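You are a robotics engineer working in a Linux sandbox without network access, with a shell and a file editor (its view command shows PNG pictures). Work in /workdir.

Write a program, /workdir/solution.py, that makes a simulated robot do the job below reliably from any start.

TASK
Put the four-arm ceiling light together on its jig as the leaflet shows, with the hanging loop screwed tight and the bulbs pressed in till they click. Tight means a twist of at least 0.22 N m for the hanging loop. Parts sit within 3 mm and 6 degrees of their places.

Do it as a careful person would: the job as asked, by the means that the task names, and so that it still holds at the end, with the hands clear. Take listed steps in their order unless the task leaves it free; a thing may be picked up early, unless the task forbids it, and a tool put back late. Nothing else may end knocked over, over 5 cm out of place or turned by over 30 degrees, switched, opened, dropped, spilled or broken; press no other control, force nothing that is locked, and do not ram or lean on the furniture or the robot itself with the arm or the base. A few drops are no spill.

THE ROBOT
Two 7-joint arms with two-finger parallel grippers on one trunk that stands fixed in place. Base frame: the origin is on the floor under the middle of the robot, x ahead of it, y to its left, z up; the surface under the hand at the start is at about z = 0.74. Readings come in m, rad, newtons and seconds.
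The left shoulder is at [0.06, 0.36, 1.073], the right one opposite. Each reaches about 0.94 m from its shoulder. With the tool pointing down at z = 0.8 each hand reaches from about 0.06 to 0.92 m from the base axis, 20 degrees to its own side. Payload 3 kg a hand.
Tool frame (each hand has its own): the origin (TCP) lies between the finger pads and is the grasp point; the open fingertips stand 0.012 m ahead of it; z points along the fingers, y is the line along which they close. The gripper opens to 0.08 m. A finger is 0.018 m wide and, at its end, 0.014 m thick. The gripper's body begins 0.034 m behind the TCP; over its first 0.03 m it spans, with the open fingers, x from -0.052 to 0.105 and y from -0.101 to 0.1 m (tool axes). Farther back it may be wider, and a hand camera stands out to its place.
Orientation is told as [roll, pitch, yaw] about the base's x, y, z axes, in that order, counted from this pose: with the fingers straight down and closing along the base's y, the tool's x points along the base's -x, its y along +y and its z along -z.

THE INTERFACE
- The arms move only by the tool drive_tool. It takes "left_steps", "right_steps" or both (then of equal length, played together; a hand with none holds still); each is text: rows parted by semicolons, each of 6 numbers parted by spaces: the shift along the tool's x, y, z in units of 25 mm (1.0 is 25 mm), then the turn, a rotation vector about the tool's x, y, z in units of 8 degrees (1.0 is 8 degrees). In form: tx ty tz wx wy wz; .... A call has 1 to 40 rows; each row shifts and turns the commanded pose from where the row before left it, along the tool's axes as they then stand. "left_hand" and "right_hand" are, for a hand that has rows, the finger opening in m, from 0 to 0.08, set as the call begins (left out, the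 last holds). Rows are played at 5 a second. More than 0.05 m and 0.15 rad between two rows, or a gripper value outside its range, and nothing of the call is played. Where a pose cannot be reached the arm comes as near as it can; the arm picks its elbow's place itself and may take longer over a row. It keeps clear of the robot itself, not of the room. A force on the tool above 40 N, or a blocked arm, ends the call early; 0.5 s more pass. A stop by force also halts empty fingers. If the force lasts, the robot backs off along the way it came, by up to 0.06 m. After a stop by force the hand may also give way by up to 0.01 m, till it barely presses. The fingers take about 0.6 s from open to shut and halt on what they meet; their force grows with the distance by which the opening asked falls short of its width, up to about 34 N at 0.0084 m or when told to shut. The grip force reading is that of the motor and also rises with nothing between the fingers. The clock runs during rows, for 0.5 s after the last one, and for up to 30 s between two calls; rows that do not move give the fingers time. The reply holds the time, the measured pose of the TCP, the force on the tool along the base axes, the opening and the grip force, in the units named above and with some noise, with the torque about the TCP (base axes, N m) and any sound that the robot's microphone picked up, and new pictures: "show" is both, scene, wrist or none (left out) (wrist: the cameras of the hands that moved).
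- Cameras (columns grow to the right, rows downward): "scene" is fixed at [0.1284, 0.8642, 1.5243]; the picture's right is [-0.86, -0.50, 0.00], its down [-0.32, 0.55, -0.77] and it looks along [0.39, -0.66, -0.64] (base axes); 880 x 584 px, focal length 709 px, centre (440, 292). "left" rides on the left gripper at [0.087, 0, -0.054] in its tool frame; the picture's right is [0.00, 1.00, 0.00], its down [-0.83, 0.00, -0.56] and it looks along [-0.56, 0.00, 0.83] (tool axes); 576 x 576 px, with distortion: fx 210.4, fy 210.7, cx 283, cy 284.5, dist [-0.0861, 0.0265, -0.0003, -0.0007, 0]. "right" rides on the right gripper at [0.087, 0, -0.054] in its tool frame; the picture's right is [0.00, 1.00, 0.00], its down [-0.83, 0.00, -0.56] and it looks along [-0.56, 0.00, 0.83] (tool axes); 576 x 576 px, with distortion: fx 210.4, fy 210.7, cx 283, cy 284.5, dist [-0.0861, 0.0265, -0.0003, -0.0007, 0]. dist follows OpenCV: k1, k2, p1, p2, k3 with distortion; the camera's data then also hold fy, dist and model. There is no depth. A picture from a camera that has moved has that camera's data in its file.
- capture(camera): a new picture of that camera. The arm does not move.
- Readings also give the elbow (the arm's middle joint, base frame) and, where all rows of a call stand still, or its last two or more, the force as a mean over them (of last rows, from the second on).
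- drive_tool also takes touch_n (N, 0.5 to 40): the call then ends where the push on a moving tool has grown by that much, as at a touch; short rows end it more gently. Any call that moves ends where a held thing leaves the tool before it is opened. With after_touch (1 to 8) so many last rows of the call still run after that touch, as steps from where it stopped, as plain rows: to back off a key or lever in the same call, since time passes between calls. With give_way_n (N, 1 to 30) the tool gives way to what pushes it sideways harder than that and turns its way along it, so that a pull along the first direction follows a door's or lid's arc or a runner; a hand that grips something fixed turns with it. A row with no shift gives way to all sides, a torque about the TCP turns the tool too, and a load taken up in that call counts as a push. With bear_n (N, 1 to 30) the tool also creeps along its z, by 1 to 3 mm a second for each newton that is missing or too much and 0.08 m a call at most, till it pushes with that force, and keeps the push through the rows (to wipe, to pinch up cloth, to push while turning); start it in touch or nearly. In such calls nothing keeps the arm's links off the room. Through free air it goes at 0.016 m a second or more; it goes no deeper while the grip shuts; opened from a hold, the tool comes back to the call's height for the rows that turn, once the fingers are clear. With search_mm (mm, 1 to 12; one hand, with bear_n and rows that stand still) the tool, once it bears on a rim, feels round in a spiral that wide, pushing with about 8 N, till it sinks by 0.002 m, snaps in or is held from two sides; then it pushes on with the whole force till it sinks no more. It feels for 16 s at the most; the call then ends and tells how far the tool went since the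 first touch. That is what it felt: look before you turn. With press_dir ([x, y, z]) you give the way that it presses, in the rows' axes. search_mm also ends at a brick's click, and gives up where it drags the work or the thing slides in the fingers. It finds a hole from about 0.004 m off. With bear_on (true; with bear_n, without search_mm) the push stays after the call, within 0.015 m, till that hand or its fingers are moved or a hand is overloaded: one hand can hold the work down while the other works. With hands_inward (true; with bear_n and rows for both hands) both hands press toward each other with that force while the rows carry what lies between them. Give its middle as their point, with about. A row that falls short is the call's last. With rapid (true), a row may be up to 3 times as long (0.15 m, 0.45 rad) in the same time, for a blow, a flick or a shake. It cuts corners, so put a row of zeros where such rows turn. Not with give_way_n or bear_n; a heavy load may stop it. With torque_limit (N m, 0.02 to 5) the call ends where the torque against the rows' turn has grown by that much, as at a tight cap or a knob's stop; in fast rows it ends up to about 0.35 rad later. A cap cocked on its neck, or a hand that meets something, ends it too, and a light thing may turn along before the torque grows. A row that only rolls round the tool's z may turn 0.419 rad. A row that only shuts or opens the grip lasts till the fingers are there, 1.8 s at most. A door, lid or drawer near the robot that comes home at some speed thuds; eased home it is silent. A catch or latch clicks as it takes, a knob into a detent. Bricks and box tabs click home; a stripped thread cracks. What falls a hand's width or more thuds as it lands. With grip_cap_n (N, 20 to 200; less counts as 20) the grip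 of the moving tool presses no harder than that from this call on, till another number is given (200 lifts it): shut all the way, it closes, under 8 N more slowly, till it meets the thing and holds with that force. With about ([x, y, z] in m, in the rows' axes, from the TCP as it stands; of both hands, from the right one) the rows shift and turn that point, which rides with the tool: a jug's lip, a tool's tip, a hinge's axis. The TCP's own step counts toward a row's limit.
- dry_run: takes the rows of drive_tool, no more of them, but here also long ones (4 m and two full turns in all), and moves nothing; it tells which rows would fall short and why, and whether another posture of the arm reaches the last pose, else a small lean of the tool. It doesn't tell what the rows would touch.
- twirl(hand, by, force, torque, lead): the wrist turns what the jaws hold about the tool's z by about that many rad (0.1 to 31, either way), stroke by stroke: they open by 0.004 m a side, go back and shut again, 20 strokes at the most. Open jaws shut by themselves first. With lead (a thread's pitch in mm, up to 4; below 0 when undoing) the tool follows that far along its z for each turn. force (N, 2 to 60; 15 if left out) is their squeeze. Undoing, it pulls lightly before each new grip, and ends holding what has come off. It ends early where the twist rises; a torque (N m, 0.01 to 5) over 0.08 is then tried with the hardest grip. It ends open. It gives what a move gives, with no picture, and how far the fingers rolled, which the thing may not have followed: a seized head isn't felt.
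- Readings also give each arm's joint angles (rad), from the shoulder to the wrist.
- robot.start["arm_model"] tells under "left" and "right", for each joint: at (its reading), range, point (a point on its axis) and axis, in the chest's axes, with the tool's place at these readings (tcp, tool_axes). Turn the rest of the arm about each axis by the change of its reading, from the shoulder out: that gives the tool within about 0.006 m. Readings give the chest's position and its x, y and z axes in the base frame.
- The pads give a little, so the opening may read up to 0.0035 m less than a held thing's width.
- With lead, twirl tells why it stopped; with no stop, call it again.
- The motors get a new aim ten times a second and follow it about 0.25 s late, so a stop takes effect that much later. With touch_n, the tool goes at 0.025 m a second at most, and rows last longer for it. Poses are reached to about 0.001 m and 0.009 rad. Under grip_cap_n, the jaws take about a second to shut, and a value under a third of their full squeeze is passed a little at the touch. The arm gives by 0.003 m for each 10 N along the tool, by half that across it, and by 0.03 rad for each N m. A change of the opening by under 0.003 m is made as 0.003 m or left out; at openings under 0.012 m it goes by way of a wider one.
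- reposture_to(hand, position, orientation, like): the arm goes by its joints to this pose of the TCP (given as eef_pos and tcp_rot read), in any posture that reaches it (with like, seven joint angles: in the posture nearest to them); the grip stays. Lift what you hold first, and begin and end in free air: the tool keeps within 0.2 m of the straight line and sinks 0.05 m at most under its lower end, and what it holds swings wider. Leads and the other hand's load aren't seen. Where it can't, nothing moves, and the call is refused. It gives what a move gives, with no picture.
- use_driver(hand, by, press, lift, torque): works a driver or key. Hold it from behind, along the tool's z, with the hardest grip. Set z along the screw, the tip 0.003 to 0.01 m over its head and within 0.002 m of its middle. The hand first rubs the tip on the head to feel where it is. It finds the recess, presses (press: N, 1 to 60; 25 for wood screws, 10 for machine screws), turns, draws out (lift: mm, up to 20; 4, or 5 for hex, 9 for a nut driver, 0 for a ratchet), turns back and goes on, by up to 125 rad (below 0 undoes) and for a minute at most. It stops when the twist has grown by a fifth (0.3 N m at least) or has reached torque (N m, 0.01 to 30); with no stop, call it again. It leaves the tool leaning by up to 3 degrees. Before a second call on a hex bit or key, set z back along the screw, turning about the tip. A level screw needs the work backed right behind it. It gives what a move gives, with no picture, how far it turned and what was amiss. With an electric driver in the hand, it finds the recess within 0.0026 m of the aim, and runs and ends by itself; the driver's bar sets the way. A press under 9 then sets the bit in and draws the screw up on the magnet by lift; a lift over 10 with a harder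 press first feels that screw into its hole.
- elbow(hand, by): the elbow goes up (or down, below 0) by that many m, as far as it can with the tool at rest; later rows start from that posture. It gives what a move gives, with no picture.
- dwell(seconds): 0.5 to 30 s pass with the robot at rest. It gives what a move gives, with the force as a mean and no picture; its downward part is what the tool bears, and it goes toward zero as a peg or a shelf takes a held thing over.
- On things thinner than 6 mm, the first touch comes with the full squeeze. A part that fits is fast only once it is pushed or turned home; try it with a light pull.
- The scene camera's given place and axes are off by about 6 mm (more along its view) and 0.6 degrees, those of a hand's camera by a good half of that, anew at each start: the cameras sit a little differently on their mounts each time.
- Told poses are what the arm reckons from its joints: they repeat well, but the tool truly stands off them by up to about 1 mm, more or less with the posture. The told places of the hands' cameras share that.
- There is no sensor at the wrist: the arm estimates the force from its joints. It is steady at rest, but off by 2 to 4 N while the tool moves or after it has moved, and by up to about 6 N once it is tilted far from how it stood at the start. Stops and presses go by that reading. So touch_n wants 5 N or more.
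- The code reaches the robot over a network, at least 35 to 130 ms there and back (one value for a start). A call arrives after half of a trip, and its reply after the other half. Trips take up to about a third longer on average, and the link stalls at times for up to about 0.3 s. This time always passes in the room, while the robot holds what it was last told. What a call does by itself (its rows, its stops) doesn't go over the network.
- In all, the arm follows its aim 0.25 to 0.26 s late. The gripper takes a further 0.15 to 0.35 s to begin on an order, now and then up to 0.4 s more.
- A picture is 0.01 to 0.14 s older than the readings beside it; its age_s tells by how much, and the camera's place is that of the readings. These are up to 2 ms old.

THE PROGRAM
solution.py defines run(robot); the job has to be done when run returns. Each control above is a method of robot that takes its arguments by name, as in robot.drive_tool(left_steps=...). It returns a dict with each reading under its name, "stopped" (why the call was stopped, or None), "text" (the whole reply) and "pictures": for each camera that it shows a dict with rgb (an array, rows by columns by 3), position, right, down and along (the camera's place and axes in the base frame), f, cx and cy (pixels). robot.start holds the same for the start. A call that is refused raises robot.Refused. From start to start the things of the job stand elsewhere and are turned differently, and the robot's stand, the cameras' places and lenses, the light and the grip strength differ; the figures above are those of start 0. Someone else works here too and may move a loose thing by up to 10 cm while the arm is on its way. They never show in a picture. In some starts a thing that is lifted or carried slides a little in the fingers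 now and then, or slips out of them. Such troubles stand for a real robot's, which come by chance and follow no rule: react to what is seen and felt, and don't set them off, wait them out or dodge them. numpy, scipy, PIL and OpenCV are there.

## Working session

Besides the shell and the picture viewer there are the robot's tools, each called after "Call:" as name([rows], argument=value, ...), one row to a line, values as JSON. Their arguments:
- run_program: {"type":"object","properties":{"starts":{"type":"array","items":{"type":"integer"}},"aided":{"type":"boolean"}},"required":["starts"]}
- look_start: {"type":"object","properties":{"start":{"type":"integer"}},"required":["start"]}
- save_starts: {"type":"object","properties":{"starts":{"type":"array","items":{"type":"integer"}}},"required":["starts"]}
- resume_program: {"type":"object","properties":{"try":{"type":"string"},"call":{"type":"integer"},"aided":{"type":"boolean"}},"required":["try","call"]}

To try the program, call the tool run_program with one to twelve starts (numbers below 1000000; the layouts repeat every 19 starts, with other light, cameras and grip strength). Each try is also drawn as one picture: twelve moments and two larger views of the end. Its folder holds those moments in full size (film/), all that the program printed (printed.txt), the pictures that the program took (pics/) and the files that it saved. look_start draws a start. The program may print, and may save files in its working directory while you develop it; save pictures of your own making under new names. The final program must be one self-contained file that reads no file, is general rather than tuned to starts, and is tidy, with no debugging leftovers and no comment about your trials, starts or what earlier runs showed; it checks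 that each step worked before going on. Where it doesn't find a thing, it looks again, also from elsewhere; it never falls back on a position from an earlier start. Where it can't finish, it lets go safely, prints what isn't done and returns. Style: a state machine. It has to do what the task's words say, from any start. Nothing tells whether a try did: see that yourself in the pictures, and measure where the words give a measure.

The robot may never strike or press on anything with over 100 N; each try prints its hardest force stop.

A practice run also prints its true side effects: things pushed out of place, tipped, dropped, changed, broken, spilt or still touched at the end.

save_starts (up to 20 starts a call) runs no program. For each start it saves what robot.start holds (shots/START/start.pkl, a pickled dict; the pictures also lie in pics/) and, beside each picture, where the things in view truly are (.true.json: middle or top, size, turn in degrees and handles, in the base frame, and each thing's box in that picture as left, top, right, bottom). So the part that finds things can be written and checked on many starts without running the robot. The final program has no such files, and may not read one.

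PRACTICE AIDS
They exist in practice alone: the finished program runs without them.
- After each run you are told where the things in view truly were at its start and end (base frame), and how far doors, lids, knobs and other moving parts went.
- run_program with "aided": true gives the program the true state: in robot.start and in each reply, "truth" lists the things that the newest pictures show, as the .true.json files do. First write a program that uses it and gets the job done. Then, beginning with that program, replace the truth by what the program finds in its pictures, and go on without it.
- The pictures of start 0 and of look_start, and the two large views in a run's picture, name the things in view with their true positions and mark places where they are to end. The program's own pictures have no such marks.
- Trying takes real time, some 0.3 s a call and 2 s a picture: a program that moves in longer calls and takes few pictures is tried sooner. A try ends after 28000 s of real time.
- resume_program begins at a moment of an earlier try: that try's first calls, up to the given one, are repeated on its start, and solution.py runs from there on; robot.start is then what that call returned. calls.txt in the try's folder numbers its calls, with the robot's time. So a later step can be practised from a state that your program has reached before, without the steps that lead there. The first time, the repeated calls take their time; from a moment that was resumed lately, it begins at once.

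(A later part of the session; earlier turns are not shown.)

```bash
cd /workdir; cat src/z_run.py
```

```text
# ------------------------------------------------------- the state machine

class State(enum.Enum):
    SURVEY = "look over the whole bench"
    SEARCH = "look round one spot for what has moved or fallen"
    CHOOSE = "plan the next move"
    APPROACH = "go over a part and measure it"
    GRASP = "take it"
    DRAG = "drag it into the open, if it cannot be taken where it lies"
    HAND_OVER = "pass a dish that lay upside down to the other hand"
    CARRY = "bring it over its goal"
    SET_DOWN = "put it on the bench"
    INSERT = "line it up and lower it onto its seat"
    PRESS = "press a bulb till it clicks"
    RELEASE = "let go and see that it sits"
    PUSH_HOME = "press a bulb that has not clicked yet with a fingertip"
    SCREW = "run the loop down its thread"
    TIGHTEN = "tighten it"
    INSPECT = "look the finished light over"
    FINISH = "clear the hands and report"
    DONE = "done"


# Poses of the left hand (x, y, z, yaw, pitch) from which the bench is looked over, and those of a second look.
SURVEYS = [[(0.45, 0.52, 1.04, 0, 0), (0.58, 0.68, 1.06, 0, 0), (0.70, 0.50, 1.03, -80, 0), (0.70, 0.32, 1.03, -160, 0),
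            (0.66, 0.10, 1.03, 70, 0), (0.76, 0.32, 1.04, 0, -15), (0.50, 0.20, 0.98, 0, -30), (0.48, 0.14, 1.0, 0, 10)],
           [(0.42, 0.62, 1.0, -30, 0), (0.62, 0.56, 1.03, -130, 0), (0.74, 0.42, 1.04, -40, 0), (0.72, 0.16, 1.03, -90, 0),
            (0.56, 0.24, 1.0, -170, 0), (0.62, 0.02, 1.03, 0, 0), (0.50, 0.30, 1.0, 80, 0), (0.40, 0.30, 1.0, 0, 0)]]
BENCH_LOW, BENCH_HIGH = np.array([0.21, -0.82]), np.array([1.0, 0.68])
ENTRY = {ARM: 24 * MM, COLUMN: 96 * MM, LOOP: 4.5 * MM, DISH: 46 * MM, TUBE: 42 * MM, BULB: 10.5 * MM}   # over the seat
RING_GRIP = 44.7 * MM   # the height of the tool over the loop's foot while it turns the ring
TIGHT = 0.44        # N m, with room for the error of the reading
PRISED = 9 * MM     # the opening at which the ring has had all the twist that the grip can give


def unseen_terrain():
    """What is kept clear of before the bench has been seen."""
    ahead = np.arange(MAP_LOW[0], MAP_HIGH[0] - CELL / 2, CELL)
    heights = np.interp(ahead, [0.58, 0.64, 0.82, 0.88], [0.16, 0.25, 0.25, 0.28])
    return Terrain(np.repeat(heights[:, None], round((MAP_HIGH[1] - MAP_LOW[1]) / CELL), 1), [])


class Job:
    """Each state is a method that returns the next state."""

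    def __init__(self, robot):
        self.robot = robot
        self.hands = [Hand(robot, side) for side in SIDES]
        self.bench = None
        self.calibrated = set()
        self.move = None        # the move under way
        self.hold = None        # the pose of the held part in the tool frame
        self.spot = None        # where to search
        self.searched = []      # the spots that have been searched since the last move
        self.screwer = None
        self.idle_twist = 0.0
        self.counts = collections.Counter()

    def run(self, state=State.SURVEY):
        while state is not State.DONE:
            self.counts[state] += 1
            try:
                state = getattr(self, state.name.lower())()
            except self.robot.Refused as refusal:
                print(f"Not done: the robot refused a call in the step '{state.value}': {refusal}")
                state = State.DONE if state is State.FINISH else State.FINISH

    # ---- moving

    def terrain(self):
        if self.bench is None:
            return unseen_terrain()
        return self.bench.terrain() if self.hold is None else self.bench.terrain(self.move.thing)

    def follow_route(self, hand, end, opening=None):
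        near = finger_points(round(max(opening or 0, hand.width), 3))
        laden = self.hold is not None and hand is self.move.hand
        if laden:
            near = np.vstack([near, apply(self.hold, self.move.thing.shape.points[::2])])
        terrain = self.terrain()
        path = route(hand.chain, hand.aim, end, terrain, near)
        if path is None:
            return False
        if laden:
            path = skirting(hand, path, terrain, near, self.bench.jig.middle)
            arrived = hand.drive(lowered(hand, path, terrain, near), stride=0.022)
        else:
            arrived = hand.drive(path, opening=opening)
        hand.way_back = path[-2::-1] if arrived else []
        return arrived

    def park(self, hand):
        if hand.parked:
            return
        if not self.follow_route(hand, hand.parking):
            hand.drive(hand.way_back or [shifted(hand.aim, Z * 0.05)])
            self.follow_route(hand, hand.parking)
        if hand.parked:
            hand.straighten()

    def travel(self, hand, end, opening=None):
        """Takes a hand to a pose by a safe route, while the other one waits aside."""
        for other in self.hands:
            if other is not hand or hand.twisted and self.hold is None:
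                self.park(other)
        return self.follow_route(hand, end, opening)

    def views_from(self, hand, tools):
        return [hand.look() for tool in tools if self.travel(hand, tool, 0.08)]

    def still_holds(self):
        hand = self.move.hand
        if hand.stopped and "left the tool" in hand.stopped:
            hand.drive([], rest=4)
        return hand.width > 0.8 * MM

    def dropped(self):
        """Sets off the search for a part that has left the fingers."""
        hand, thing = self.move.hand, self.move.thing
        self.spot, self.hold = apply(hand.tool @ self.hold, thing.shape.middle), None
        print(f"The {NAMES[thing.shape]} slipped out of the fingers.")
        self.bench.forget(thing)
        hand.rise(0.04)
        return State.SEARCH

    def shoved(self):
        """Sets off the search for a part that the fingers have met but not taken."""
        self.move.hand.failures.append(self.move.tool)
        self.spot = self.move.thing.middle
        self.bench.forget(self.move.thing)
        return State.SEARCH

    def put_back(self):
        """Gives up a move with the part in the fingers: it returns to where it lay."""
        move = self.move
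        move.hand.failures += [move.tool, move.goal @ inverse(self.hold)]
        move.goal, move.seat = move.thing.place, None
        return State.CARRY

    # ---- looking

    def survey(self):
        seen = {hand: [] for hand in self.hands}
        for poses in SURVEYS:
            for hand in sorted(self.hands, key=lambda hand: hand.parked):
                seen[hand] += self.views_from(hand, [hand.mirrored(*spot) for spot in poses])
                if hand not in self.calibrated and (mount := calibrate(seen[hand])) is not None:
                    hand.mount = mount
                    self.calibrated.add(hand)
            views = sum(seen.values(), [])
            if self.bench is None:
                jigs, _ = find(views, {JIG: 1}, BENCH_LOW, BENCH_HIGH)
                if not jigs:
                    continue
                self.bench = Bench(*jigs)
            self.bench.update(views, BENCH_LOW, BENCH_HIGH)
            self.bench.clutter, self.bench.bare = map_clutter(views, self.bench.things)
            self.spot = self.bench.next_hint(self.searched)
            if len(self.calibrated) == 2 and (self.spot is not None or not self.bench.missing_parts()):
                break
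        if self.bench is None:
            return State.FINISH
        return State.CHOOSE if self.spot is None else State.SEARCH

    def search(self):
        views = []
        for count, reach in ((3, 0.17), (6, 0.3)):
            hand, tools = viewpoints(self.hands, self.spot, self.terrain(), count)
            views += self.views_from(hand, [tool for tool in tools if all(np.abs(tool - v.tool).max() > 0.02 for v in views)])
            low, high = np.maximum(self.spot[:2] - reach, BENCH_LOW), np.minimum(self.spot[:2] + reach, BENCH_HIGH)
            self.bench.update(views, low, high)
            if not self.bench.missing_parts():
                return State.CHOOSE
        self.searched.append(self.spot)
        self.spot = self.bench.next_hint(self.searched)
        if self.spot is not None and len(self.searched) % 3:
            return State.SEARCH
        if len(self.searched) < 7 and self.counts[State.SURVEY] < 8:
            return State.SURVEY
        self.bench.trust_hints()
        return State.CHOOSE

    def choose(self):
        seats = self.bench.open_seats()
        if not self.bench.loop_seat.fast and (not seats or ORDER.index(seats[0].shape) > ORDER.index(LOOP)):
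            return State.SCREW if self.counts[State.SCREW] < 7 else State.FINISH
        if any(self.counts[seat] < 3 for seat in self.bench.unclicked()):
            return State.PUSH_HOME
        if not seats:
            return State.INSPECT if self.counts[State.INSPECT] < 2 else State.FINISH
        if self.counts[State.CHOOSE] > 120:
            return State.FINISH
        self.move = self.bench.clearing_move(self.hands) or self.bench.fitting_move(self.hands)
        if self.move.thing is None:
            self.counts["no move"] += 1
            return State.SURVEY if self.counts["no move"] < 2 else State.FINISH
        self.searched, self.bench.hints = [], []
        return State.APPROACH

    # ---- taking a part

    def approach(self):
        move = self.move
        hand, thing, planned = move.hand, move.thing, move.thing.place
        if not self.travel(hand, move.grip.backed_off(move.tool, HOVER), move.grip.opening):
            hand.failures.append(move.tool)
            self.park(hand)
            return State.CHOOSE
        view = hand.look()
        near = [other for other in self.bench.loose() if other is not thing and apart(other.middle, thing.middle) < 0.1]
        support = self.bench.support(thing, [view], thing.rest.ways(planned, 3 * MM))
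        if support is None or support < SHOWN or self.bench.recheck([view], near):
            self.spot = thing.middle
            hand.failures += [move.tool] * (support is None or support < SHOWN)
            return State.SEARCH
        swung = np.linalg.norm(turn_vector((inverse(planned) @ thing.place)[:3, :3]))
        if apart(thing.middle, apply(planned, thing.shape.middle)) > 5 * MM or swung > 12 * DEG:
            return State.CHOOSE
        move.tool = move.grip.follow(move.tool, planned, thing.place)
        return State.DRAG if isinstance(move.grip, Drag) else State.GRASP

    def drag(self):
        move = self.move
        hand = move.hand
        hand.drive([shifted(move.tool, Z * 0.012)], stride=0.012)
        if hand.lower(shifted(move.tool, -Z * 0.013), touch=5) > MM:
            pressed = shifted(hand.aim, -Z * 2 * MM)
            hand.drive([pressed, shifted(pressed, (move.goal - move.thing.place)[:3, 3] * [1, 1, 0])], stride=0.0025, touch_n=12)
        hand.rise(0.05)
        return self.shoved()

    def grasp(self):
        move = self.move
        hand, grip = move.hand, move.grip
        hand.drive([grip.backed_off(move.tool, HOVER - 0.012)], stride=0.012)
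        reached = hand.lower(move.tool) < 3 * MM
        if reached:
            hand.grip(0)
        exact = not (grip.aside or grip.skew or isinstance(grip, Pinch))
        if not reached or hand.width < 1.5 * MM or exact and abs(hand.width - grip.width + MM) > 3 * MM:
            hand.grip(grip.opening)
            hand.drive([grip.backed_off(move.tool, HOVER)], stride=0.012)
            return self.shoved()
        self.hold = inverse(hand.tool) @ move.thing.place
        if exact:
            self.hold[1, 3] -= apply(self.hold, grip.point)[1]
        under_sill = apply(move.thing.place, move.thing.shape.points)[:, 0].max() + 0.015 - SILL
        if under_sill > 0:
            hand.drive([shifted(hand.aim, Z * 6 * MM - X * out) for out in (0, under_sill)], stride=0.012)
        if self.still_holds():
            hand.rise(0.035 if move.thing.place[2, 3] < BENCH + 0.03 else 0.06, rest=1)
        if not self.still_holds():
            return self.dropped()
        return State.HAND_OVER if move.taker else State.CARRY

    def hand_over(self):
        move = self.move
        giver, taker = move.hand, move.taker
        waiting = {hand: hand.mirrored(0.5, 0.2, 1.1, 90) for hand in self.hands}
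        facing = {hand: hand.mirrored(0.5, 0.1, 1.1, 90, 90) @ pose(rotation=turn(Z * 45 * DEG)) for hand in self.hands}
        met = self.travel(giver, waiting[giver]) and self.follow_route(taker, waiting[taker], 0.08)
        met = met and giver.drive([facing[giver], shifted(facing[giver], -Y * 0.1 * giver.outward)], stride=0.022)
        if met:
            self.hold[1, 3] -= apply(self.hold, DISH.middle)[1]
            self.measure_hold(giver.look())
            dish = giver.tool @ self.hold
            rotation = turn(turn_onto(facing[taker][:3, 2], -dish[:3, 2])) @ facing[taker][:3, :3]
            tool = pose(apply(dish, inverse(HANDED_OVER)[:3, 3]), rotation)
            met = taker.drive([facing[taker], tool @ pose(-Z * 0.04)]) and taker.drive([tool], stride=0.004, rest=1, touch_n=7)
        if met:
            taker.grip(0)
            met = abs(taker.width - 56.4 * MM) < 4 * MM
        if met:
            giver.grip(0.08)
            self.move, self.hold = Move(0, move.thing, taker, STANDING_GRIPS[DISH][0], tool, move.goal), HANDED_OVER.copy()
            move.thing.rest, move.thing.place = UPRIGHT[DISH], move.goal
        else:
            taker.grip(0.08)
        for hand in (giver, taker) if met else (taker, giver):
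            if hand.tool[2, 2] > -0.9:
                hand.drive([hand.aim @ pose(-Z * 0.06), waiting[hand]], stride=0.022)
        if not self.still_holds():
            return self.dropped()
        return State.CARRY if met else self.put_back()

    def carry(self):
        move = self.move
        above = ENTRY[move.thing.shape] + 0.018 if move.seat else 0.03
        end = shifted(move.goal @ inverse(self.hold), Z * above)
        arrived = self.travel(move.hand, end)
        if not arrived and self.still_holds():
            arrived = self.travel(move.hand, end)
        if not self.still_holds():
            return self.dropped()
        if arrived:
            return State.INSERT if move.seat else State.SET_DOWN
        if move.goal is not move.thing.place:
            return self.put_back()
        move.goal = move.hand.tool @ self.hold
        move.goal[2, 3] -= apply(move.goal, move.thing.shape.points)[:, 2].min() - BENCH
        return State.SET_DOWN

    def measure_hold(self, view):
        """Measures how the part sits in the fingers.  Tells whether the view shows it there."""
        shape = self.move.thing.shape
        for off in (1, 4):
            ways = shifts(X * off * MM, Y * 0.4 * MM, Z * off * MM) + turns(np.zeros(3), Y * off * 2.5 * DEG, X * 0.6 * DEG)
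            ways += turns(self.hold[:3, 3], self.hold[:3, 2] * off * 1.5 * DEG) if shape in (ARM, LOOP) else []
            hold, support = measure(shape, self.hold, [view], ways, carried=True)
            if support > SHOWN:
                self.hold = hold
                return True
        return False

    def tool_for(self, goal):
        """The pose of the tool that puts the held part upright at a goal."""
        if self.move.thing.shape is ARM:
            return goal @ inverse(self.hold)
        tool = self.move.hand.tool
        part = tool @ self.hold
        return shifted(turned_about(tool, turn_onto(part[:3, 2], Z), part[:3, 3]), goal[:3, 3] - part[:3, 3])

    # ---- putting it down

    def set_down(self):
        move = self.move
        hand, thing = move.hand, move.thing
        tool, view = move.goal @ inverse(self.hold), hand.look()
        if stands(move.goal) and not move.grip.aside and self.measure_hold(view):
            tool = self.tool_for(move.goal)
        hand.drive([pose(np.r_[tool[:2, 3], hand.aim[2, 3]], tool[:3, :3])], stride=0.012)
        hand.lower(shifted(tool, -Z * 4 * MM), touch=5)
        if not self.still_holds():
            return self.dropped()
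        place = hand.tool @ self.hold
        hand.grip(min(hand.width + 16 * MM, 0.08))
        self.hold = None
        hand.drive([move.grip.backed_off(hand.aim, HOVER)], stride=0.012)
        thing.rest, thing.place = resting(thing.shape, place)
        thing.set_aside += 1
        support = self.bench.support(thing, [hand.look()], thing.rest.ways(thing.place, 5 * MM))
        self.spot = thing.middle
        return State.CHOOSE if support is not None and support > SHOWN else State.SEARCH

    def measure_seat(self, seat, views, others):
        """Where the views show a seat to be, by the jig or the part under it; or None."""
        base = seat.under.part if seat.under else self.bench.jig
        nominal = seat.under.place if seat.under else base.place
        ways = shifts(X * MM, Y * MM, Z * 0.3 * MM) + turns(self.bench.jig.middle, Z * 0.4 * DEG)
        others = others + around([thing for thing in self.bench.things if thing not in (base, seat.part, self.move.thing)],
                                 seat.place[:3, 3])
        place, support = measure(base.shape, nominal, views, ways, others)
        return place @ inverse(nominal) @ seat.place if support > SHOWN else None

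    def line_up(self):
        """Brings the held part just over its entry.  Returns the pose of the tool with the part on its seat."""
        move = self.move
        hand, shape, tool = move.hand, move.thing.shape, None
        for above in (7 * MM, 4 * MM, 4 * MM):
            view = hand.look()
            if not self.still_holds() or not self.measure_hold(view):
                return None
            goal = self.measure_seat(move.seat, [view], [(shape, view.tool @ self.hold)])
            move.goal = move.goal if goal is None else pose(goal[:3, 3], (goal if shape is ARM else move.goal)[:3, :3])
            before, tool = tool, self.tool_for(move.goal)
            over = shifted(tool, Z * (ENTRY[shape] + above))
            if apart(over[:3, 3], hand.tool[:3, 3]) > 2 * MM or over[2, 3] > hand.tool[2, 3]:
                hand.drive([pose(np.r_[over[:2, 3], max(over[2, 3], hand.aim[2, 3])], over[:3, :3])], stride=0.006)
            hand.lower(over)
            if before is not None and np.linalg.norm((tool - before)[:3, 3]) < 1.5 * MM:
                break
        return tool

    def insert(self):
        move = self.move
        hand, shape = move.hand, move.thing.shape
        hand.heard_click = False
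        seated = 5 * MM if shape is BULB else 2.5 * MM      # a bulb stands higher till it clicks
        on_rim = max(ENTRY[shape] - 5 * MM, seated)
        for _ in range(3):
            tool = self.line_up()
            if tool is None:
                break
            gap = self.sink(tool)
            if gap > on_rim and self.still_holds():
                gap = self.sink(tool)
            if gap > on_rim and self.still_holds():
                tool = self.feel_for_entry(tool)
            if gap > seated and self.still_holds():
                gap = self.sink(tool, touch=10)
            if not self.still_holds():
                return State.RELEASE
            if gap < max(ENTRY[shape] - 10 * MM, seated):
                return State.PRESS if shape is BULB else State.RELEASE
            hand.rise(ENTRY[shape] + 0.012 - gap)
        return self.put_back() if self.still_holds() else self.dropped()

    def sink(self, tool, touch=7):
        """Lowers the held part till it touches.  Tells how far the tool then stands above a pose."""
        return self.move.hand.lower(shifted(tool, -Z * 4 * MM), touch) - 4 * MM

    def feel_for_entry(self, tool):
        """Feels round for the entry with a part that stands on its rim.  Returns the corrected pose of the tool."""
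        hand = self.move.hand
        hand.drive([], rest=2, bear_n=8, search_mm=4, press_dir=(-Z @ hand.tool[:3, :3]).tolist())
        hand.aim = hand.tool
        if self.move.thing.shape is ARM and hand.tool[2, 3] < tool[2, 3] + 0.01:
            hand.drive([shifted(tool, Z * 3 * MM)], stride=0.004)   # its pocket leaves the outer end free to swing
            return tool
        return pose(np.r_[hand.tool[:2, 3], tool[2, 3]], tool[:3, :3])

    def push_for_click(self, hand, seat):
        """Pushes down in short steps till a click is heard or the force is all that a bulb can need."""
        for _ in range(10):
            if hand.heard_click or hand.force[2] > 31:
                break
            if not hand.drive([shifted(hand.aim, -Z * 2 * MM)], stride=0.002, rest=2):
                break
        hand.drive([hand.tool], stride=0.004)
        seat.fast = hand.heard_click

    def press(self):
        self.push_for_click(self.move.hand, self.move.seat)
        return State.RELEASE

    def release(self):
        move = self.move
        hand, thing, seat = move.hand, move.thing, move.seat
        place, self.hold = hand.tool @ self.hold, None
        hand.grip(move.grip.opening)
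        hand.rise(0.045)
        view = hand.look()
        goal = self.measure_seat(seat, [view], [(thing.shape, seat.place)])
        if self.bench.sits(thing, seat, seat.turned_like(move.goal if goal is None else goal, place), [view]):
            return State.CHOOSE
        print(f"The {NAMES[thing.shape]} is not seen on its seat.")
        self.spot = thing.middle
        self.bench.forget(thing)
        return State.SEARCH

    def push_home(self):
        seat = min(self.bench.unclicked(), key=lambda seat: self.counts[seat])
        self.counts[seat] += 1
        hand, tool = plan_pushing(self.hands, apply(seat.part.place, Z * BULB_TIP), self.bench.terrain(seat.part))
        if not self.travel(hand, shifted(tool, Z * 0.03), 0):
            return State.CHOOSE
        hand.heard_click = False
        if abs(hand.lower(shifted(tool, -Z * 5 * MM)) - 5 * MM) < 4 * MM:
            self.push_for_click(hand, seat)
        hand.rise(0.05)
        return State.CHOOSE

    # ---- the hanging loop

    def measure_loop(self, view):
        """Finds how high the loop stands on its thread, and how its ring is turned."""
        loop = self.bench.loop_seat.part
        others = around([thing for thing in self.bench.things if thing is not loop], loop.middle)
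        ways = shifts(X * MM, Y * MM, Z * 3 * MM) + turns(loop.place[:3, 3], Z * 8 * DEG)
        starts = [loop.place @ pose(rotation=turn(Z * yaw)) for yaw in YAWS[:12]]
        place, support = max((measure(LOOP, start, [view], ways, others) for start in starts), key=lambda fit: fit[1])
        if support > SHOWN:
            loop.place = place

    def screw(self):
        loop = self.bench.loop_seat.part
        ring = np.r_[self.bench.jig.place[:2, 3], loop.place[2, 3] + RING_GRIP]
        lowest = BENCH + HUB_TOP + COLUMN_TOP + RING_GRIP
        hand, last = plan_screwing(self.hands, ring, self.bench.terrain(loop))
        self.screwer = hand

        def over_ring():
            ahead = (heading(loop.place[:3, 0]) - last) % math.pi
            return ahead, pose(np.r_[loop.place[:2, 3], ring[2]], tool_rotation(last + ahead))

        if not self.travel(hand, shifted(over_ring()[1], Z * 0.05), 0.046):
            return State.CHOOSE
        self.measure_loop(hand.look())
        ahead, tool = over_ring()
        hand.spin(wrap(yaw_of(hand.aim) - last - math.pi / 2) + math.pi / 2 - ahead, 0.3)
        hand.drive([shifted(tool, Z * 0.03)], stride=0.012)
        hand.lower(tool)
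        for _ in range(22):
            self.idle_twist = hand.torque[2]
            hand.grip(0)
            if not 2.5 * MM < hand.width < 8 * MM:
                break
            if not self.stroke(hand, ahead):
                return State.TIGHTEN
            hand.grip(0.046)
            hand.spin(-math.pi, 0.4, rest=1)
            hand.settle()
            tool = shifted(tool, -Z * min(PITCH * ahead / (2 * math.pi), tool[2, 3] - lowest))
            ahead = math.pi
            hand.drive([pose(tool[:3, 3], tool_rotation(last + ahead))], stride=0.004)
        hand.grip(0.046)
        hand.rise(0.05)
        return State.CHOOSE

    def stroke(self, hand, angle):
        """Turns the loop on by an angle.  Tells whether it still runs freely: a tight ring prises the fingers apart."""
        width = hand.width
        for _ in range(3):
            before = yaw_of(hand.tool)
            ended = hand.spin(angle, 0.2, torque_limit=0.28)
            if ended or hand.width > width + MM:
                return hand.width < width + MM
            angle -= abs(wrap(yaw_of(hand.tool) - before))
        return False

    def tighten(self):
        hand, seat = self.screwer, self.bench.loop_seat
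        loop, home = seat.part, seat.place[2, 3] - THREAD
        for _ in range(14):
            hand.spin(0.05, 0.02, rest=3)
            twist, prised = hand.torque[2], hand.width > PRISED
            if twist - self.idle_twist > TIGHT or prised or hand.stopped:
                break
        loop.place = pose(np.r_[loop.place[:2, 3], home], turn(Z * yaw_of(hand.tool)))
        hand.drive([], rest=4, opening=0.046)
        twist -= hand.torque[2]
        hand.rise(0.045)
        self.measure_loop(hand.look())
        if twist > (0.24 if prised else 0.32) and loop.place[2, 3] - home < 2.5 * MM:
            seat.offset, seat.fast = shifted(seat.offset, -Z * THREAD), True
        return State.CHOOSE

    # ---- the end

    def inspect(self):
        jig = self.bench.jig
        hand, tools = viewpoints(self.hands, jig.middle, self.terrain(), 5)
        views = self.views_from(hand, tools)
        self.bench.support(jig, views, jig.rest.ways(jig.place, MM))
        for seat in self.bench.seats:
            if not self.bench.sits(seat.part, seat, seat.turned_like(seat.place, seat.part.place), views):
                print(f"A {NAMES[seat.shape]} is not seen in its place.")
                self.spot = seat.part.middle
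                self.bench.forget(seat.part)
        return State.SEARCH if self.bench.open_seats() else State.FINISH

    def finish(self):
        if self.hold is not None:
            hand = self.move.hand
            hand.lower(pose(np.r_[hand.aim[:2, 3], BENCH + 0.012], hand.aim[:3, :3]), touch=5)
            hand.grip(self.move.grip.opening)
            self.hold = None
            hand.rise(HOVER)
        for hand in self.hands:
            self.park(hand)
        for hand in self.hands:
            self.follow_route(hand, hand.mirrored(0.45, 0.25, 1.15))
        if self.bench is None:
            print("Not done: the jig was not found, so nothing was put together.")
            return State.DONE
        undone = [f"{count} x {NAMES[shape]} not fitted"
                  for shape, count in collections.Counter(seat.shape for seat in self.bench.open_seats()).items()]
        undone += ["the hanging loop is not tight"] * (not self.bench.loop_seat.fast)
        undone += ["a bulb was not heard to click"] * len(self.bench.unclicked())
        print("Not done: " + "; ".join(undone) + "." if undone else "The light is put together.")
        return State.DONE


def run(robot):
    cv2.setNumThreads(1)
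    Job(robot).run()
```

```bash
cd /workdir; cat src/h_space.py src/g_hand.py
```

```text
# -------------------------------------------------------------- free space

CELL = 2 * MM
MAP_LOW, MAP_HIGH = np.array([0.28, -0.92]), np.array([1.12, 0.92])
MARGINS = np.array([0, 2, 4, 6, 10, 16, 24]) * MM
CARD_SLOPE = 2.4    # a leaflet leans back: its rise for each unit behind its foot
SILL = 0.985        # from this far ahead on, the window sill may overhang the bench


def disc(radius):
    return cv2.getStructuringElement(cv2.MORPH_ELLIPSE, (2 * radius + 1,) * 2)


def cells_of(points):
    """Indices into the flattened maps of the bench."""
    rows, columns = np.rint((MAP_HIGH - MAP_LOW) / CELL).astype(int)
    i = np.clip((points[..., 0] - MAP_LOW[0]) / CELL + 0.5, 0, rows - 1).astype(np.int32)
    return i * columns + np.clip((points[..., 1] - MAP_LOW[1]) / CELL + 0.5, 0, columns - 1).astype(np.int32)


def map_clutter(views, known):
    """Two maps of the bench: the heights of the things of unknown shape, and where the bench is bare."""
    def layers(things, heights):
        depths = [view.free_depth(things) for view in views]
        return agreement(views, depths, MAP_LOW, MAP_HIGH - CELL, heights, 2 * CELL)

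    def opened(mask):
        return cv2.morphologyEx(np.uint8(mask), cv2.MORPH_OPEN, np.ones((3, 3))) > 0

    _, in_view = next(layers([], [0.0]))
    ground, _ = next(layers(known, [4 * MM]))
    standing = opened((ground[..., 3] > 65) | (in_view < 0.1))
    bare = ~standing & (cv2.blur(ground[..., BLACK], (5, 5)) < 100)
    across = MAP_LOW[1] + np.arange(bare.shape[1]) * 2 * CELL
    bare &= (across < max(thing.middle[1] for thing in known)) & (across > min(thing.middle[1] for thing in known))
    top = np.zeros(standing.shape, np.float32)
    heights = np.array([4, 14, 24, 34, 46, 60, 80, 100, 120, 140, 165, 190, 220, 250, 280, 300]) * MM
    for (mean, weights), above in zip(layers(known, heights[:-1]), heights[1:]):
        foreign = np.where(weights < 0.1, 255, mean[..., 3])
        standing = opened(standing & (foreign > 100))
        top[standing & (foreign > 170)] = above
    top = cv2.morphologyEx(top, cv2.MORPH_OPEN, np.ones((3, 3)))
    _, _, boxes, _ = cv2.connectedComponentsWithStats(np.uint8(opened(ground[..., 3] > 120))[:180])
    for column, row, wide, deep, _ in boxes[1:]:
        if wide * 2 * CELL > 0.25 and deep * 2 * CELL > 0.04 and row > 25:
            area = slice(row - 2, None), slice(column, column + wide)
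            card = ground[area][..., 3] > 120
            foot = ndimage.grey_opening(np.pad(opened(card).argmax(0), 20, constant_values=len(card)), 21)[20:-20]
            behind = (np.arange(len(card))[:, None] - foot + 0.5) * 2 * CELL
            top[area] = np.clip(behind * CARD_SLOPE, 0, heights[-1])
    top[0] = 0
    top = cv2.dilate(top, np.ones((3, 3)))
    ahead = MAP_LOW[0] + np.arange(len(top)) * 2 * CELL
    top = np.maximum(top, np.float32(np.interp(ahead, [SILL + 0.06, SILL + 0.08], [0.075, 0.3]) * (ahead > SILL))[:, None])
    return [np.kron(coarse, np.ones((2, 2), coarse.dtype)) for coarse in (top, bare)]


def box_points(low, high, step):
    return Block(WOOD, low, high).surface(step * MM).astype(np.float32)


def ball_points(radius, count):
    height = np.linspace(-1, 1, count)
    angle = np.arange(count) * math.pi * (3 - math.sqrt(5))
    ring = np.sqrt(1 - height ** 2)
    return radius * np.c_[ring * np.cos(angle), ring * np.sin(angle), height]


@functools.lru_cache
def finger_points(opening):
    """Points on the surface of both fingers, in the tool frame."""
    sections = finger_sections(opening)
    weights = [[(1 - a) * (1 - b), (1 - a) * b, a * b, a * (1 - b)]
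               for a in np.linspace(0, 1, 6) for b in np.linspace(0, 1, 5)]
    rim = np.array([w for w in weights if min(w) == 0])
    shares = np.linspace(0, 1, 5)[1:, None, None, None, None]
    slices = (sections[:, :-1] * (1 - shares) + sections[:, 1:] * shares).reshape(-1, 4, 3)
    return np.vstack([*(weights @ sections[:, 0]), *(rim @ slices)]).astype(np.float32)


HAND_POINTS = np.vstack([
    box_points((-21, -102, -70), (21, 102, -34), 6),        # the gripper's body
    box_points((-24, -101, -160), (24, 101, -70), 10),
    box_points((-26, -50, -65), (26, 50, -36), 8),
    box_points((-32, -40, -105), (32, 40, -65), 10),
    box_points((-54, -18, -84), (-26, 18, -44), 7),         # its plug
    box_points((32, -8, -98), (76, 8, -70), 7),             # the camera's bracket
    box_points((76, -15, -85), (114, 15, -48), 7),          # the camera
    *[circle(48 * MM, -depth * MM, 12 * MM)[0].astype(np.float32) for depth in range(104, 200, 12)]])
LINK_POINTS = ball_points(48 * MM, 40).astype(np.float32)
LEEWAY = 0.06       # rad that the joints stay from their limits
SKIRT = 0.17        # how far a load keeps from the middle of the light on its way
OTHER_ARM = np.array([(0.06, 0.36), (0.30, 0.60)])      # its shoulder and its parked hand


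class Terrain:
    """A map of heights.  What is clear of it can also be lifted straight up."""

    def __init__(self, clutter, things):
        top = np.where(clutter > 0, BENCH + clutter, 0).astype(np.float32)
        for thing in things:
            points = apply(thing.place, thing.shape.points)
            np.maximum.at(top.reshape(-1), cells_of(points), points[:, 2])
        top = cv2.morphologyEx(top, cv2.MORPH_CLOSE, np.ones((3, 3)))
        self.top = top
        self.grown = [cv2.dilate(top, disc(round(margin / CELL))).ravel() + np.float32(margin) for margin in MARGINS]

    def room(self, points):
        """The margin that each set of points keeps from everything on the bench; below 0 if none."""
        cells, heights = cells_of(points), points[..., 2]
        room, going = np.full(len(points), -1.0), np.arange(len(points))
        for margin, top in zip(MARGINS, self.grown):
            going = going[(heights[going] > top[cells[going]]).all(1)]
            room[going] = margin
        return room


def carried(tools, points):
    """Points of the tool frame at many poses of the tool."""
    tools = tools.astype(np.float32)
    return points.astype(np.float32) @ tools[:, :3, :3].transpose(0, 2, 1) + tools[:, None, :3, 3]


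def tightness(room):
    return np.where(room < 0, np.inf, (6 * MM / (room + 2 * MM)) ** 2)


def crowding(tools, terrain, near=None, seats=None, lean=66 * DEG):
    """How little room the hand has at each pose.

    near: the fingers and their load, in the tool frame.
    seats: for each pose, the spot on the light round which the parts are made to pass the hand.
    lean: how far the hand may lean from the vertical."""
    cost = np.where(tools[:, 2, 2] <= -math.cos(lean), 0.0, np.inf)
    for which in np.array_split(np.arange(len(tools)), len(tools) // 200 + 1):
        if near is not None:
            cost[which] += tightness(terrain.room(carried(tools[which], near)))
        which = which[cost[which] < np.inf]
        body = carried(tools[which], HAND_POINTS)
        if seats is not None:
            body[np.linalg.norm(body[..., :2] - seats[which, None, :2].astype(np.float32), axis=-1) < 36 * MM, 2] = 9
        cost[which] += np.where(body[..., 2].min(1) > BENCH + 4 * MM, 2 * tightness(terrain.room(body)), np.inf)
    return cost


def links_clear(chain, postures, terrain, berth):
    """Whether the links of an arm keep off the bench and the things on it, and give the other arm a berth."""
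    tools, joints, _ = chain.forward(postures)
    flange, wrist, elbow = tools[:, :3, 3] - 0.2 * tools[:, :3, 2], joints[:, 5], joints[:, 3]
    middles = np.stack([flange, *[wrist + (elbow - wrist) * k / 5 for k in range(4)]], 1)
    links = (middles[:, :, None].astype(np.float32) + LINK_POINTS).reshape(len(postures), -1, 3)
    clear = (terrain.room(links) == MARGINS[-1]) & (links[..., 2].min(1) > BENCH + 0.03)
    for spot in OTHER_ARM * [1, -np.sign(chain.points[0, 1])]:
        clear &= np.linalg.norm(middles[..., :2] - spot, axis=-1).min(1) > berth
    return clear


def strain(hand, tools, terrain, costs):
    """Adds to the costs of poses how near the joints come to their limits, and how often the hand has failed there.

    Rules out those where a link is in the way."""
    going, total = np.flatnonzero(costs < np.inf), np.full(len(tools), np.inf)
    if len(going):
        angles, leeway = hand.chain.solve(tools[going])
        clear = (leeway > LEEWAY) & links_clear(hand.chain, angles, terrain, 0.3)
        total[going[clear]] = costs[going[clear]] + (0.15 / leeway[clear]) ** 2
    for failed in hand.failures:
        total += 3 * (np.abs(tools - failed) < [0.3, 0.3, 0.3, 0.015]).all((1, 2))
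    return total


def route(chain, start, end, terrain, near):
    """Poses that lead up from start, across as low as is safe, and down to end; or None."""
    floor = max(min(start[2, 3], end[2, 3]), BENCH + 0.07)
    heights = np.arange(floor, max(floor + 0.01, BENCH + 0.43), 0.035)
    ends = [pose(np.r_[tool[:2, 3], max(height, tool[2, 3])], tool[:3, :3]) for tool in (start, end) for height in heights]
    angles, leeway = (each.reshape(2, len(heights), -1) for each in chain.solve(ends))
    if leeway[1, 0, 0] < 0:
        return None
    least = np.minimum(leeway[:, 0, 0] - 0.01, LEEWAY)
    best, best_cost = None, np.inf
    for k, height in enumerate(heights):
        tops = [np.flatnonzero(np.cumprod(leeway[side, :k + 1, 0] > least[side]))[-1] for side in (0, 1)]
        first, last = angles[0, tops[0]], angles[1, tops[1]]
        middle = chain.forward((first + last)[None] / 2)[0][0]
        middle[2, 3] = max(middle[2, 3], height)
        for pull in (0, 0.15):
            via, via_leeway = chain.solve([shifted(middle, -pull * level(heading(middle[:3, 3] - chain.points[0])))])
            if via_leeway[0] < max(least.min(), 0):
                continue
            postures = np.vstack([np.linspace(a, b, math.ceil(np.abs(b - a) @ JOINT_STEPS) + 2)
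                                  for a, b in ((first, via[0]), (via[0], last))])
            path = chain.forward(postures)[0]
            nearest_limit = max(min(leeway[0, tops[0], 0], via_leeway[0], leeway[1, tops[1], 0]), LEEWAY)
            cost = crowding(path, terrain, near, lean=math.pi).max() + (0.15 / nearest_limit) ** 2
            cost += 1.5 * (height - floor) + 2 * pull
            over_bench = carried(path, near)[..., 2].min() > BENCH + 0.015
            if cost < best_cost and over_bench and links_clear(chain, postures, terrain, 0.26).all():
                best, best_cost = [ends[tops[0]], *path[1:-1], ends[len(heights) + tops[1]], end], cost
        if best_cost < 1.5 * (height - floor) + 0.45:
            break
    return best


def skirting(hand, path, terrain, near, centre):
    """The same route bent round the near side of the light, where there is room, so that a load cannot fall into it."""
    fine = np.array(stepped(path[:-1], 4 * MM, 0.02))
    points = fine[:, :3, 3]
    x, y = (points - centre)[:, :2].T
    radii, bearings = np.hypot(x, y), np.arctan2(y, -x)[[0, -1]]
    if radii.min() > min(radii[0], radii[-1], SKIRT - 0.03) - 0.01:
        return path
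    way, shoulder = 1 if bearings[1] > bearings[0] else -1, hand.chain.points[0]
    for skirt, rise in itertools.product((SKIRT, SKIRT - 0.04), (0, 0.035, 0.07)):
        tangents = bearings + [way, -way] * np.maximum(np.arccos(np.minimum(skirt / radii[[0, -1]], 1)), 0.4)
        arc = [centre + skirt * level(math.pi - bearing) for bearing in np.arange(*tangents, way * 0.2)]
        corners = np.array([points[0], *arc, points[-1]])[:, :2]
        gone = np.r_[0, np.cumsum(np.linalg.norm(np.diff(corners, axis=0), axis=1))]
        tools = []
        for share in np.linspace(0, 1, max(len(path), math.ceil(gone[-1] / 0.022))):
            k = round(share * (len(fine) - 1))
            spot = np.r_[[np.interp(share * gone[-1], gone, axis) for axis in corners.T], points[k, 2] + rise]
            tools.append(pose(spot, turn(Z * (heading(spot - shoulder) - heading(points[k] - shoulder))) @ fine[k, :3, :3]))
        tools = np.array(tools)
        if strain(hand, tools, terrain, crowding(tools, terrain, near, lean=math.pi))[1:-1].max() < 1.5:
            return [*tools, path[-1]]
    return path


def lowered(hand, path, terrain, near):
    """The same route as low over the bench as is safe, so that a load cannot fall far."""
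    drops = np.arange(0, 0.3, 0.012)
    tools = np.array([shifted(tool, -Z * drop) for tool in path[:-1] for drop in drops])
    costs = crowding(tools, terrain, near, lean=math.pi)
    costs[(costs > 0.23) | (carried(tools, near)[..., 2].min(1) < BENCH + 0.025)] = np.inf
    costs = strain(hand, tools, terrain, costs).reshape(-1, len(drops))
    safe = (costs < np.inf) & (costs < costs[:, :1] + 0.3)
    points = tools[::len(drops), :3, 3]
    heights = ndimage.maximum_filter1d(points[:, 2] - drops[np.cumprod(safe[:, 1:], 1).sum(1)], 3)
    heights = (heights - 0.025 * np.abs(np.subtract.outer(*[np.arange(len(points))] * 2))).max(1)
    return [shifted(tool, Z * min(height - tool[2, 3], 0)) for tool, height in zip(path, heights)] + path[-1:]


JOINT_STEPS = np.array([22, 18, 0, 14, 7, 7, 7])    # poses on a route for each rad of a joint


# ------------------------------------------------------------------- hands

class Chain:
    """The kinematics of one arm, for many postures at once."""

    def __init__(self, model, chest):
        self.rest, self.limits = np.array(model["at"]), np.array(model["range"])
        self.points, self.axes = np.array(model["point"]) + chest, unit(np.array(model["axis"]))
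        self.mirror = -np.sign(self.axes[0, 2])
        self.tool = pose(model["tcp"] + chest, Rotation.from_matrix(np.transpose(model["tool_axes"])).as_matrix())

    def forward(self, angles):
        """Tool poses, and the points and axes of the joints."""
        frames = np.tile(np.eye(4), (len(angles), 1, 1))
        points, axes = [], []
        for point, axis, by in zip(self.points, self.axes, (angles - self.rest).T):
            points.append(frames[:, :3, :3] @ point + frames[:, :3, 3])
            axes.append(frames[:, :3, :3] @ axis)
            joint = np.tile(np.eye(4), (len(angles), 1, 1))
            joint[:, :3, :3] = Rotation.from_rotvec(by[:, None] * axis).as_matrix()
            joint[:, :3, 3] = point - joint[:, :3, :3] @ point
            frames = frames @ joint
        return frames @ self.tool, np.stack(points, 1), np.stack(axes, 1)

    def solve(self, tools):
        """Postures with the elbow up for tool poses, and how far each stays from the joints' limits."""
        tools = np.reshape(tools, (-1, 4, 4))
        wrists = tools[:, :3, 3] - 0.2 * tools[:, :3, 2] - self.points[0]
        angles = np.tile([0.0, 0.4, 0.0, 2.0, 0.0, 0.9, 0.0], (len(tools), 1))
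        angles[:, 0] = -self.mirror * np.arctan2(wrists[:, 1], wrists[:, 0])
        angles[:, 6] = angles[:, 0] + self.mirror * np.arctan2(-tools[:, 0, 1], tools[:, 1, 1])
        for _ in range(22):
            reached, points, axes = self.forward(angles)
            turning = Rotation.from_matrix(tools[:, :3, :3] @ reached[:, :3, :3].transpose(0, 2, 1)).as_rotvec()
            error = np.c_[tools[:, :3, 3] - reached[:, :3, 3], 0.3 * turning]
            slopes = np.concatenate([np.cross(axes, reached[:, None, :3, 3] - points), 0.3 * axes], 2)
            slopes[:, 2] = 0
            step = np.linalg.solve(slopes @ slopes.transpose(0, 2, 1) + 2e-4 * np.eye(7), slopes @ error[..., None])
            angles += np.clip(step[..., 0], -0.4, 0.4)
            angles[:, :6] = np.clip(angles[:, :6], *self.limits[:6].T)
        middle = self.limits[6].mean()
        angles[:, 6] = middle + wrap(angles[:, 6] - middle)
        leeway = np.minimum(angles - self.limits[:, 0], self.limits[:, 1] - angles)
        leeway[:, [3, 5]] = np.minimum(leeway[:, [3, 5]], angles[:, [3, 5]] - [0.5, 0.1])    # straight elbow, wrist
        return angles, np.where(np.linalg.norm(error, axis=1) < MM, leeway.min(1), -1.0)


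def between(start, end, share):
    swing = turn_vector(end[:3, :3] @ start[:3, :3].T)
    return pose(start[:3, 3] + share * (end[:3, 3] - start[:3, 3]), turn(share * swing) @ start[:3, :3])


def stepped(path, stride, swing):
    """The poses along a path, no farther apart than stride and swing."""
    poses = [path[0]]
    for start, end in zip(path, path[1:]):
        change = inverse(start) @ end
        count = max(np.linalg.norm(change[:3, 3]) / stride, np.linalg.norm(turn_vector(change[:3, :3])) / swing)
        count = max(1, math.ceil(count - 1e-6))
        poses += [between(start, end, (k + 1) / count) for k in range(count)]
    return poses


def nearest_on(poses, tool):
    """The pose of a path that lies nearest to the tool."""
    fine = stepped(poses, 0.2 * MM, 1.0)
    return min(fine, key=lambda each: np.linalg.norm((each - tool)[:3, 3]))


def rows_of(poses):
    changes = [inverse(start) @ end for start, end in zip(poses, poses[1:])]
    rows = [np.r_[c[:3, 3] / (25 * MM), turn_vector(c[:3, :3]) / (8 * DEG)] for c in changes]
    return "; ".join(" ".join(f"{value:.5f}" for value in row) for row in rows)


class Hand:
    """One arm with its gripper and camera."""

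    def __init__(self, robot, side):
        self.robot, self.side = robot, side
        self.chain = Chain(robot.start["arm_model"][side], np.array(robot.start["chest position"]))
        self.mount = np.eye(4)
        self.heard_click = False
        self.failures = []      # poses at which it tried in vain to take or place something
        self.way_back = []      # its last route, from the end to the start
        self.outward = 1 if side == "left" else -1
        self.parking = self.mirrored(0.30, 0.60, 1.15)
        self.read(robot.start)
        self.aim = self.tool

    def mirrored(self, x, y, z, yaw=0, pitch=0):
        """A pose that is told for the left hand (in degrees), for this hand."""
        return pose([x, y * self.outward, z], tool_rotation(yaw * DEG * self.outward, pitch * DEG))

    @property
    def parked(self):
        return apart(self.tool[:3, 3], self.parking[:3, 3]) < 0.03

    @property
    def twisted(self):
        """Whether the shoulder has swung over, which soon brings its joints to their ends."""
        return abs(self.angles[2]) > 1.7

    def read(self, reply):
        def reading(name):
            return np.array(reply[f"{self.side}_{name}"], float)

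        roll, pitch, yaw = reading("tcp_rot")
        self.tool = pose(reading("eef_pos"), tool_rotation(yaw, pitch, roll))
        self.angles, self.width = reading("joint angles"), float(reading("width"))
        self.force = reading("mean force" if f"{self.side}_mean force" in reply else "wrist_force")
        self.torque = reading("torque")
        self.reply = reply
        self.heard_click = self.heard_click or "heard: snap" in reply["text"]
        self.stopped = reply["stopped"] or ("out of reach" if "hand out of reach" in reply["text"] else "")
        return reply

    def drive(self, path, stride=0.04, swing=0.13, opening=None, rest=0, **options):
        """Moves through the poses, then rests for some rows.  Tells whether it got to the end."""
        poses = stepped([self.aim, *path], stride, swing)
        poses += poses[-1:] * rest
        if opening is not None:
            options[f"{self.side}_hand"] = float(np.clip(opening, 0, 0.08))
        for first in range(0, len(poses) - 1, 40):
            self.read(self.robot.drive_tool(**{f"{self.side}_steps": rows_of(poses[first:first + 41])}, **options))
            if self.stopped:
                self.aim = nearest_on(poses, self.tool) if "on the row's line" in self.stopped else self.tool
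                return False
        self.aim = poses[-1]
        return True

    def rise(self, by, **options):
        return self.drive([shifted(self.aim, Z * by)], stride=0.012, **options)

    def lower(self, tool, touch=7):
        """Goes slowly to a pose, or till it touches something.  Tells how far above the pose it is."""
        near = between(tool, self.aim, min(8 * MM / max(np.linalg.norm((tool - self.aim)[:3, 3]), MM), 1))
        self.drive(stepped([near, tool], 1.6 * MM, 0.13), stride=0.004, rest=1, touch_n=touch)
        return self.tool[2, 3] - tool[2, 3]

    def grip(self, opening):
        self.drive([], rest=1, opening=opening)

    def spin(self, angle, swing, **options):
        """Turns about the tool's own axis."""
        return self.drive([self.aim @ pose(rotation=turn(Z * angle * k / 3)) for k in (1, 2, 3)], swing=swing, **options)

    def straighten(self):
        """Takes up the usual posture, if the arm has left it.  The hand must be in free air."""
        (angles,), (leeway,) = self.chain.solve([self.tool])
        if leeway > 0 and np.abs(angles - self.angles).max() > 0.6:
            try:
                self.read(self.robot.reposture_to(hand=self.side, position=self.tool[:3, 3].tolist(), like=angles.tolist(),
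                                                  orientation=list(self.reply[f"{self.side}_tcp_rot"])))
            except self.robot.Refused:
                return
            self.aim = self.tool

    def settle(self):
        """Corrects the reckoned aim by where the tool has come to rest in free air."""
        self.aim = pose(self.tool[:3, 3], between(self.aim, self.tool, 0.4)[:3, :3])

    def look(self):
        self.drive([], rest=2, show="wrist")
        self.settle()
        return View(self.reply["pictures"][self.side], self.tool, self.width, self.mount)
```

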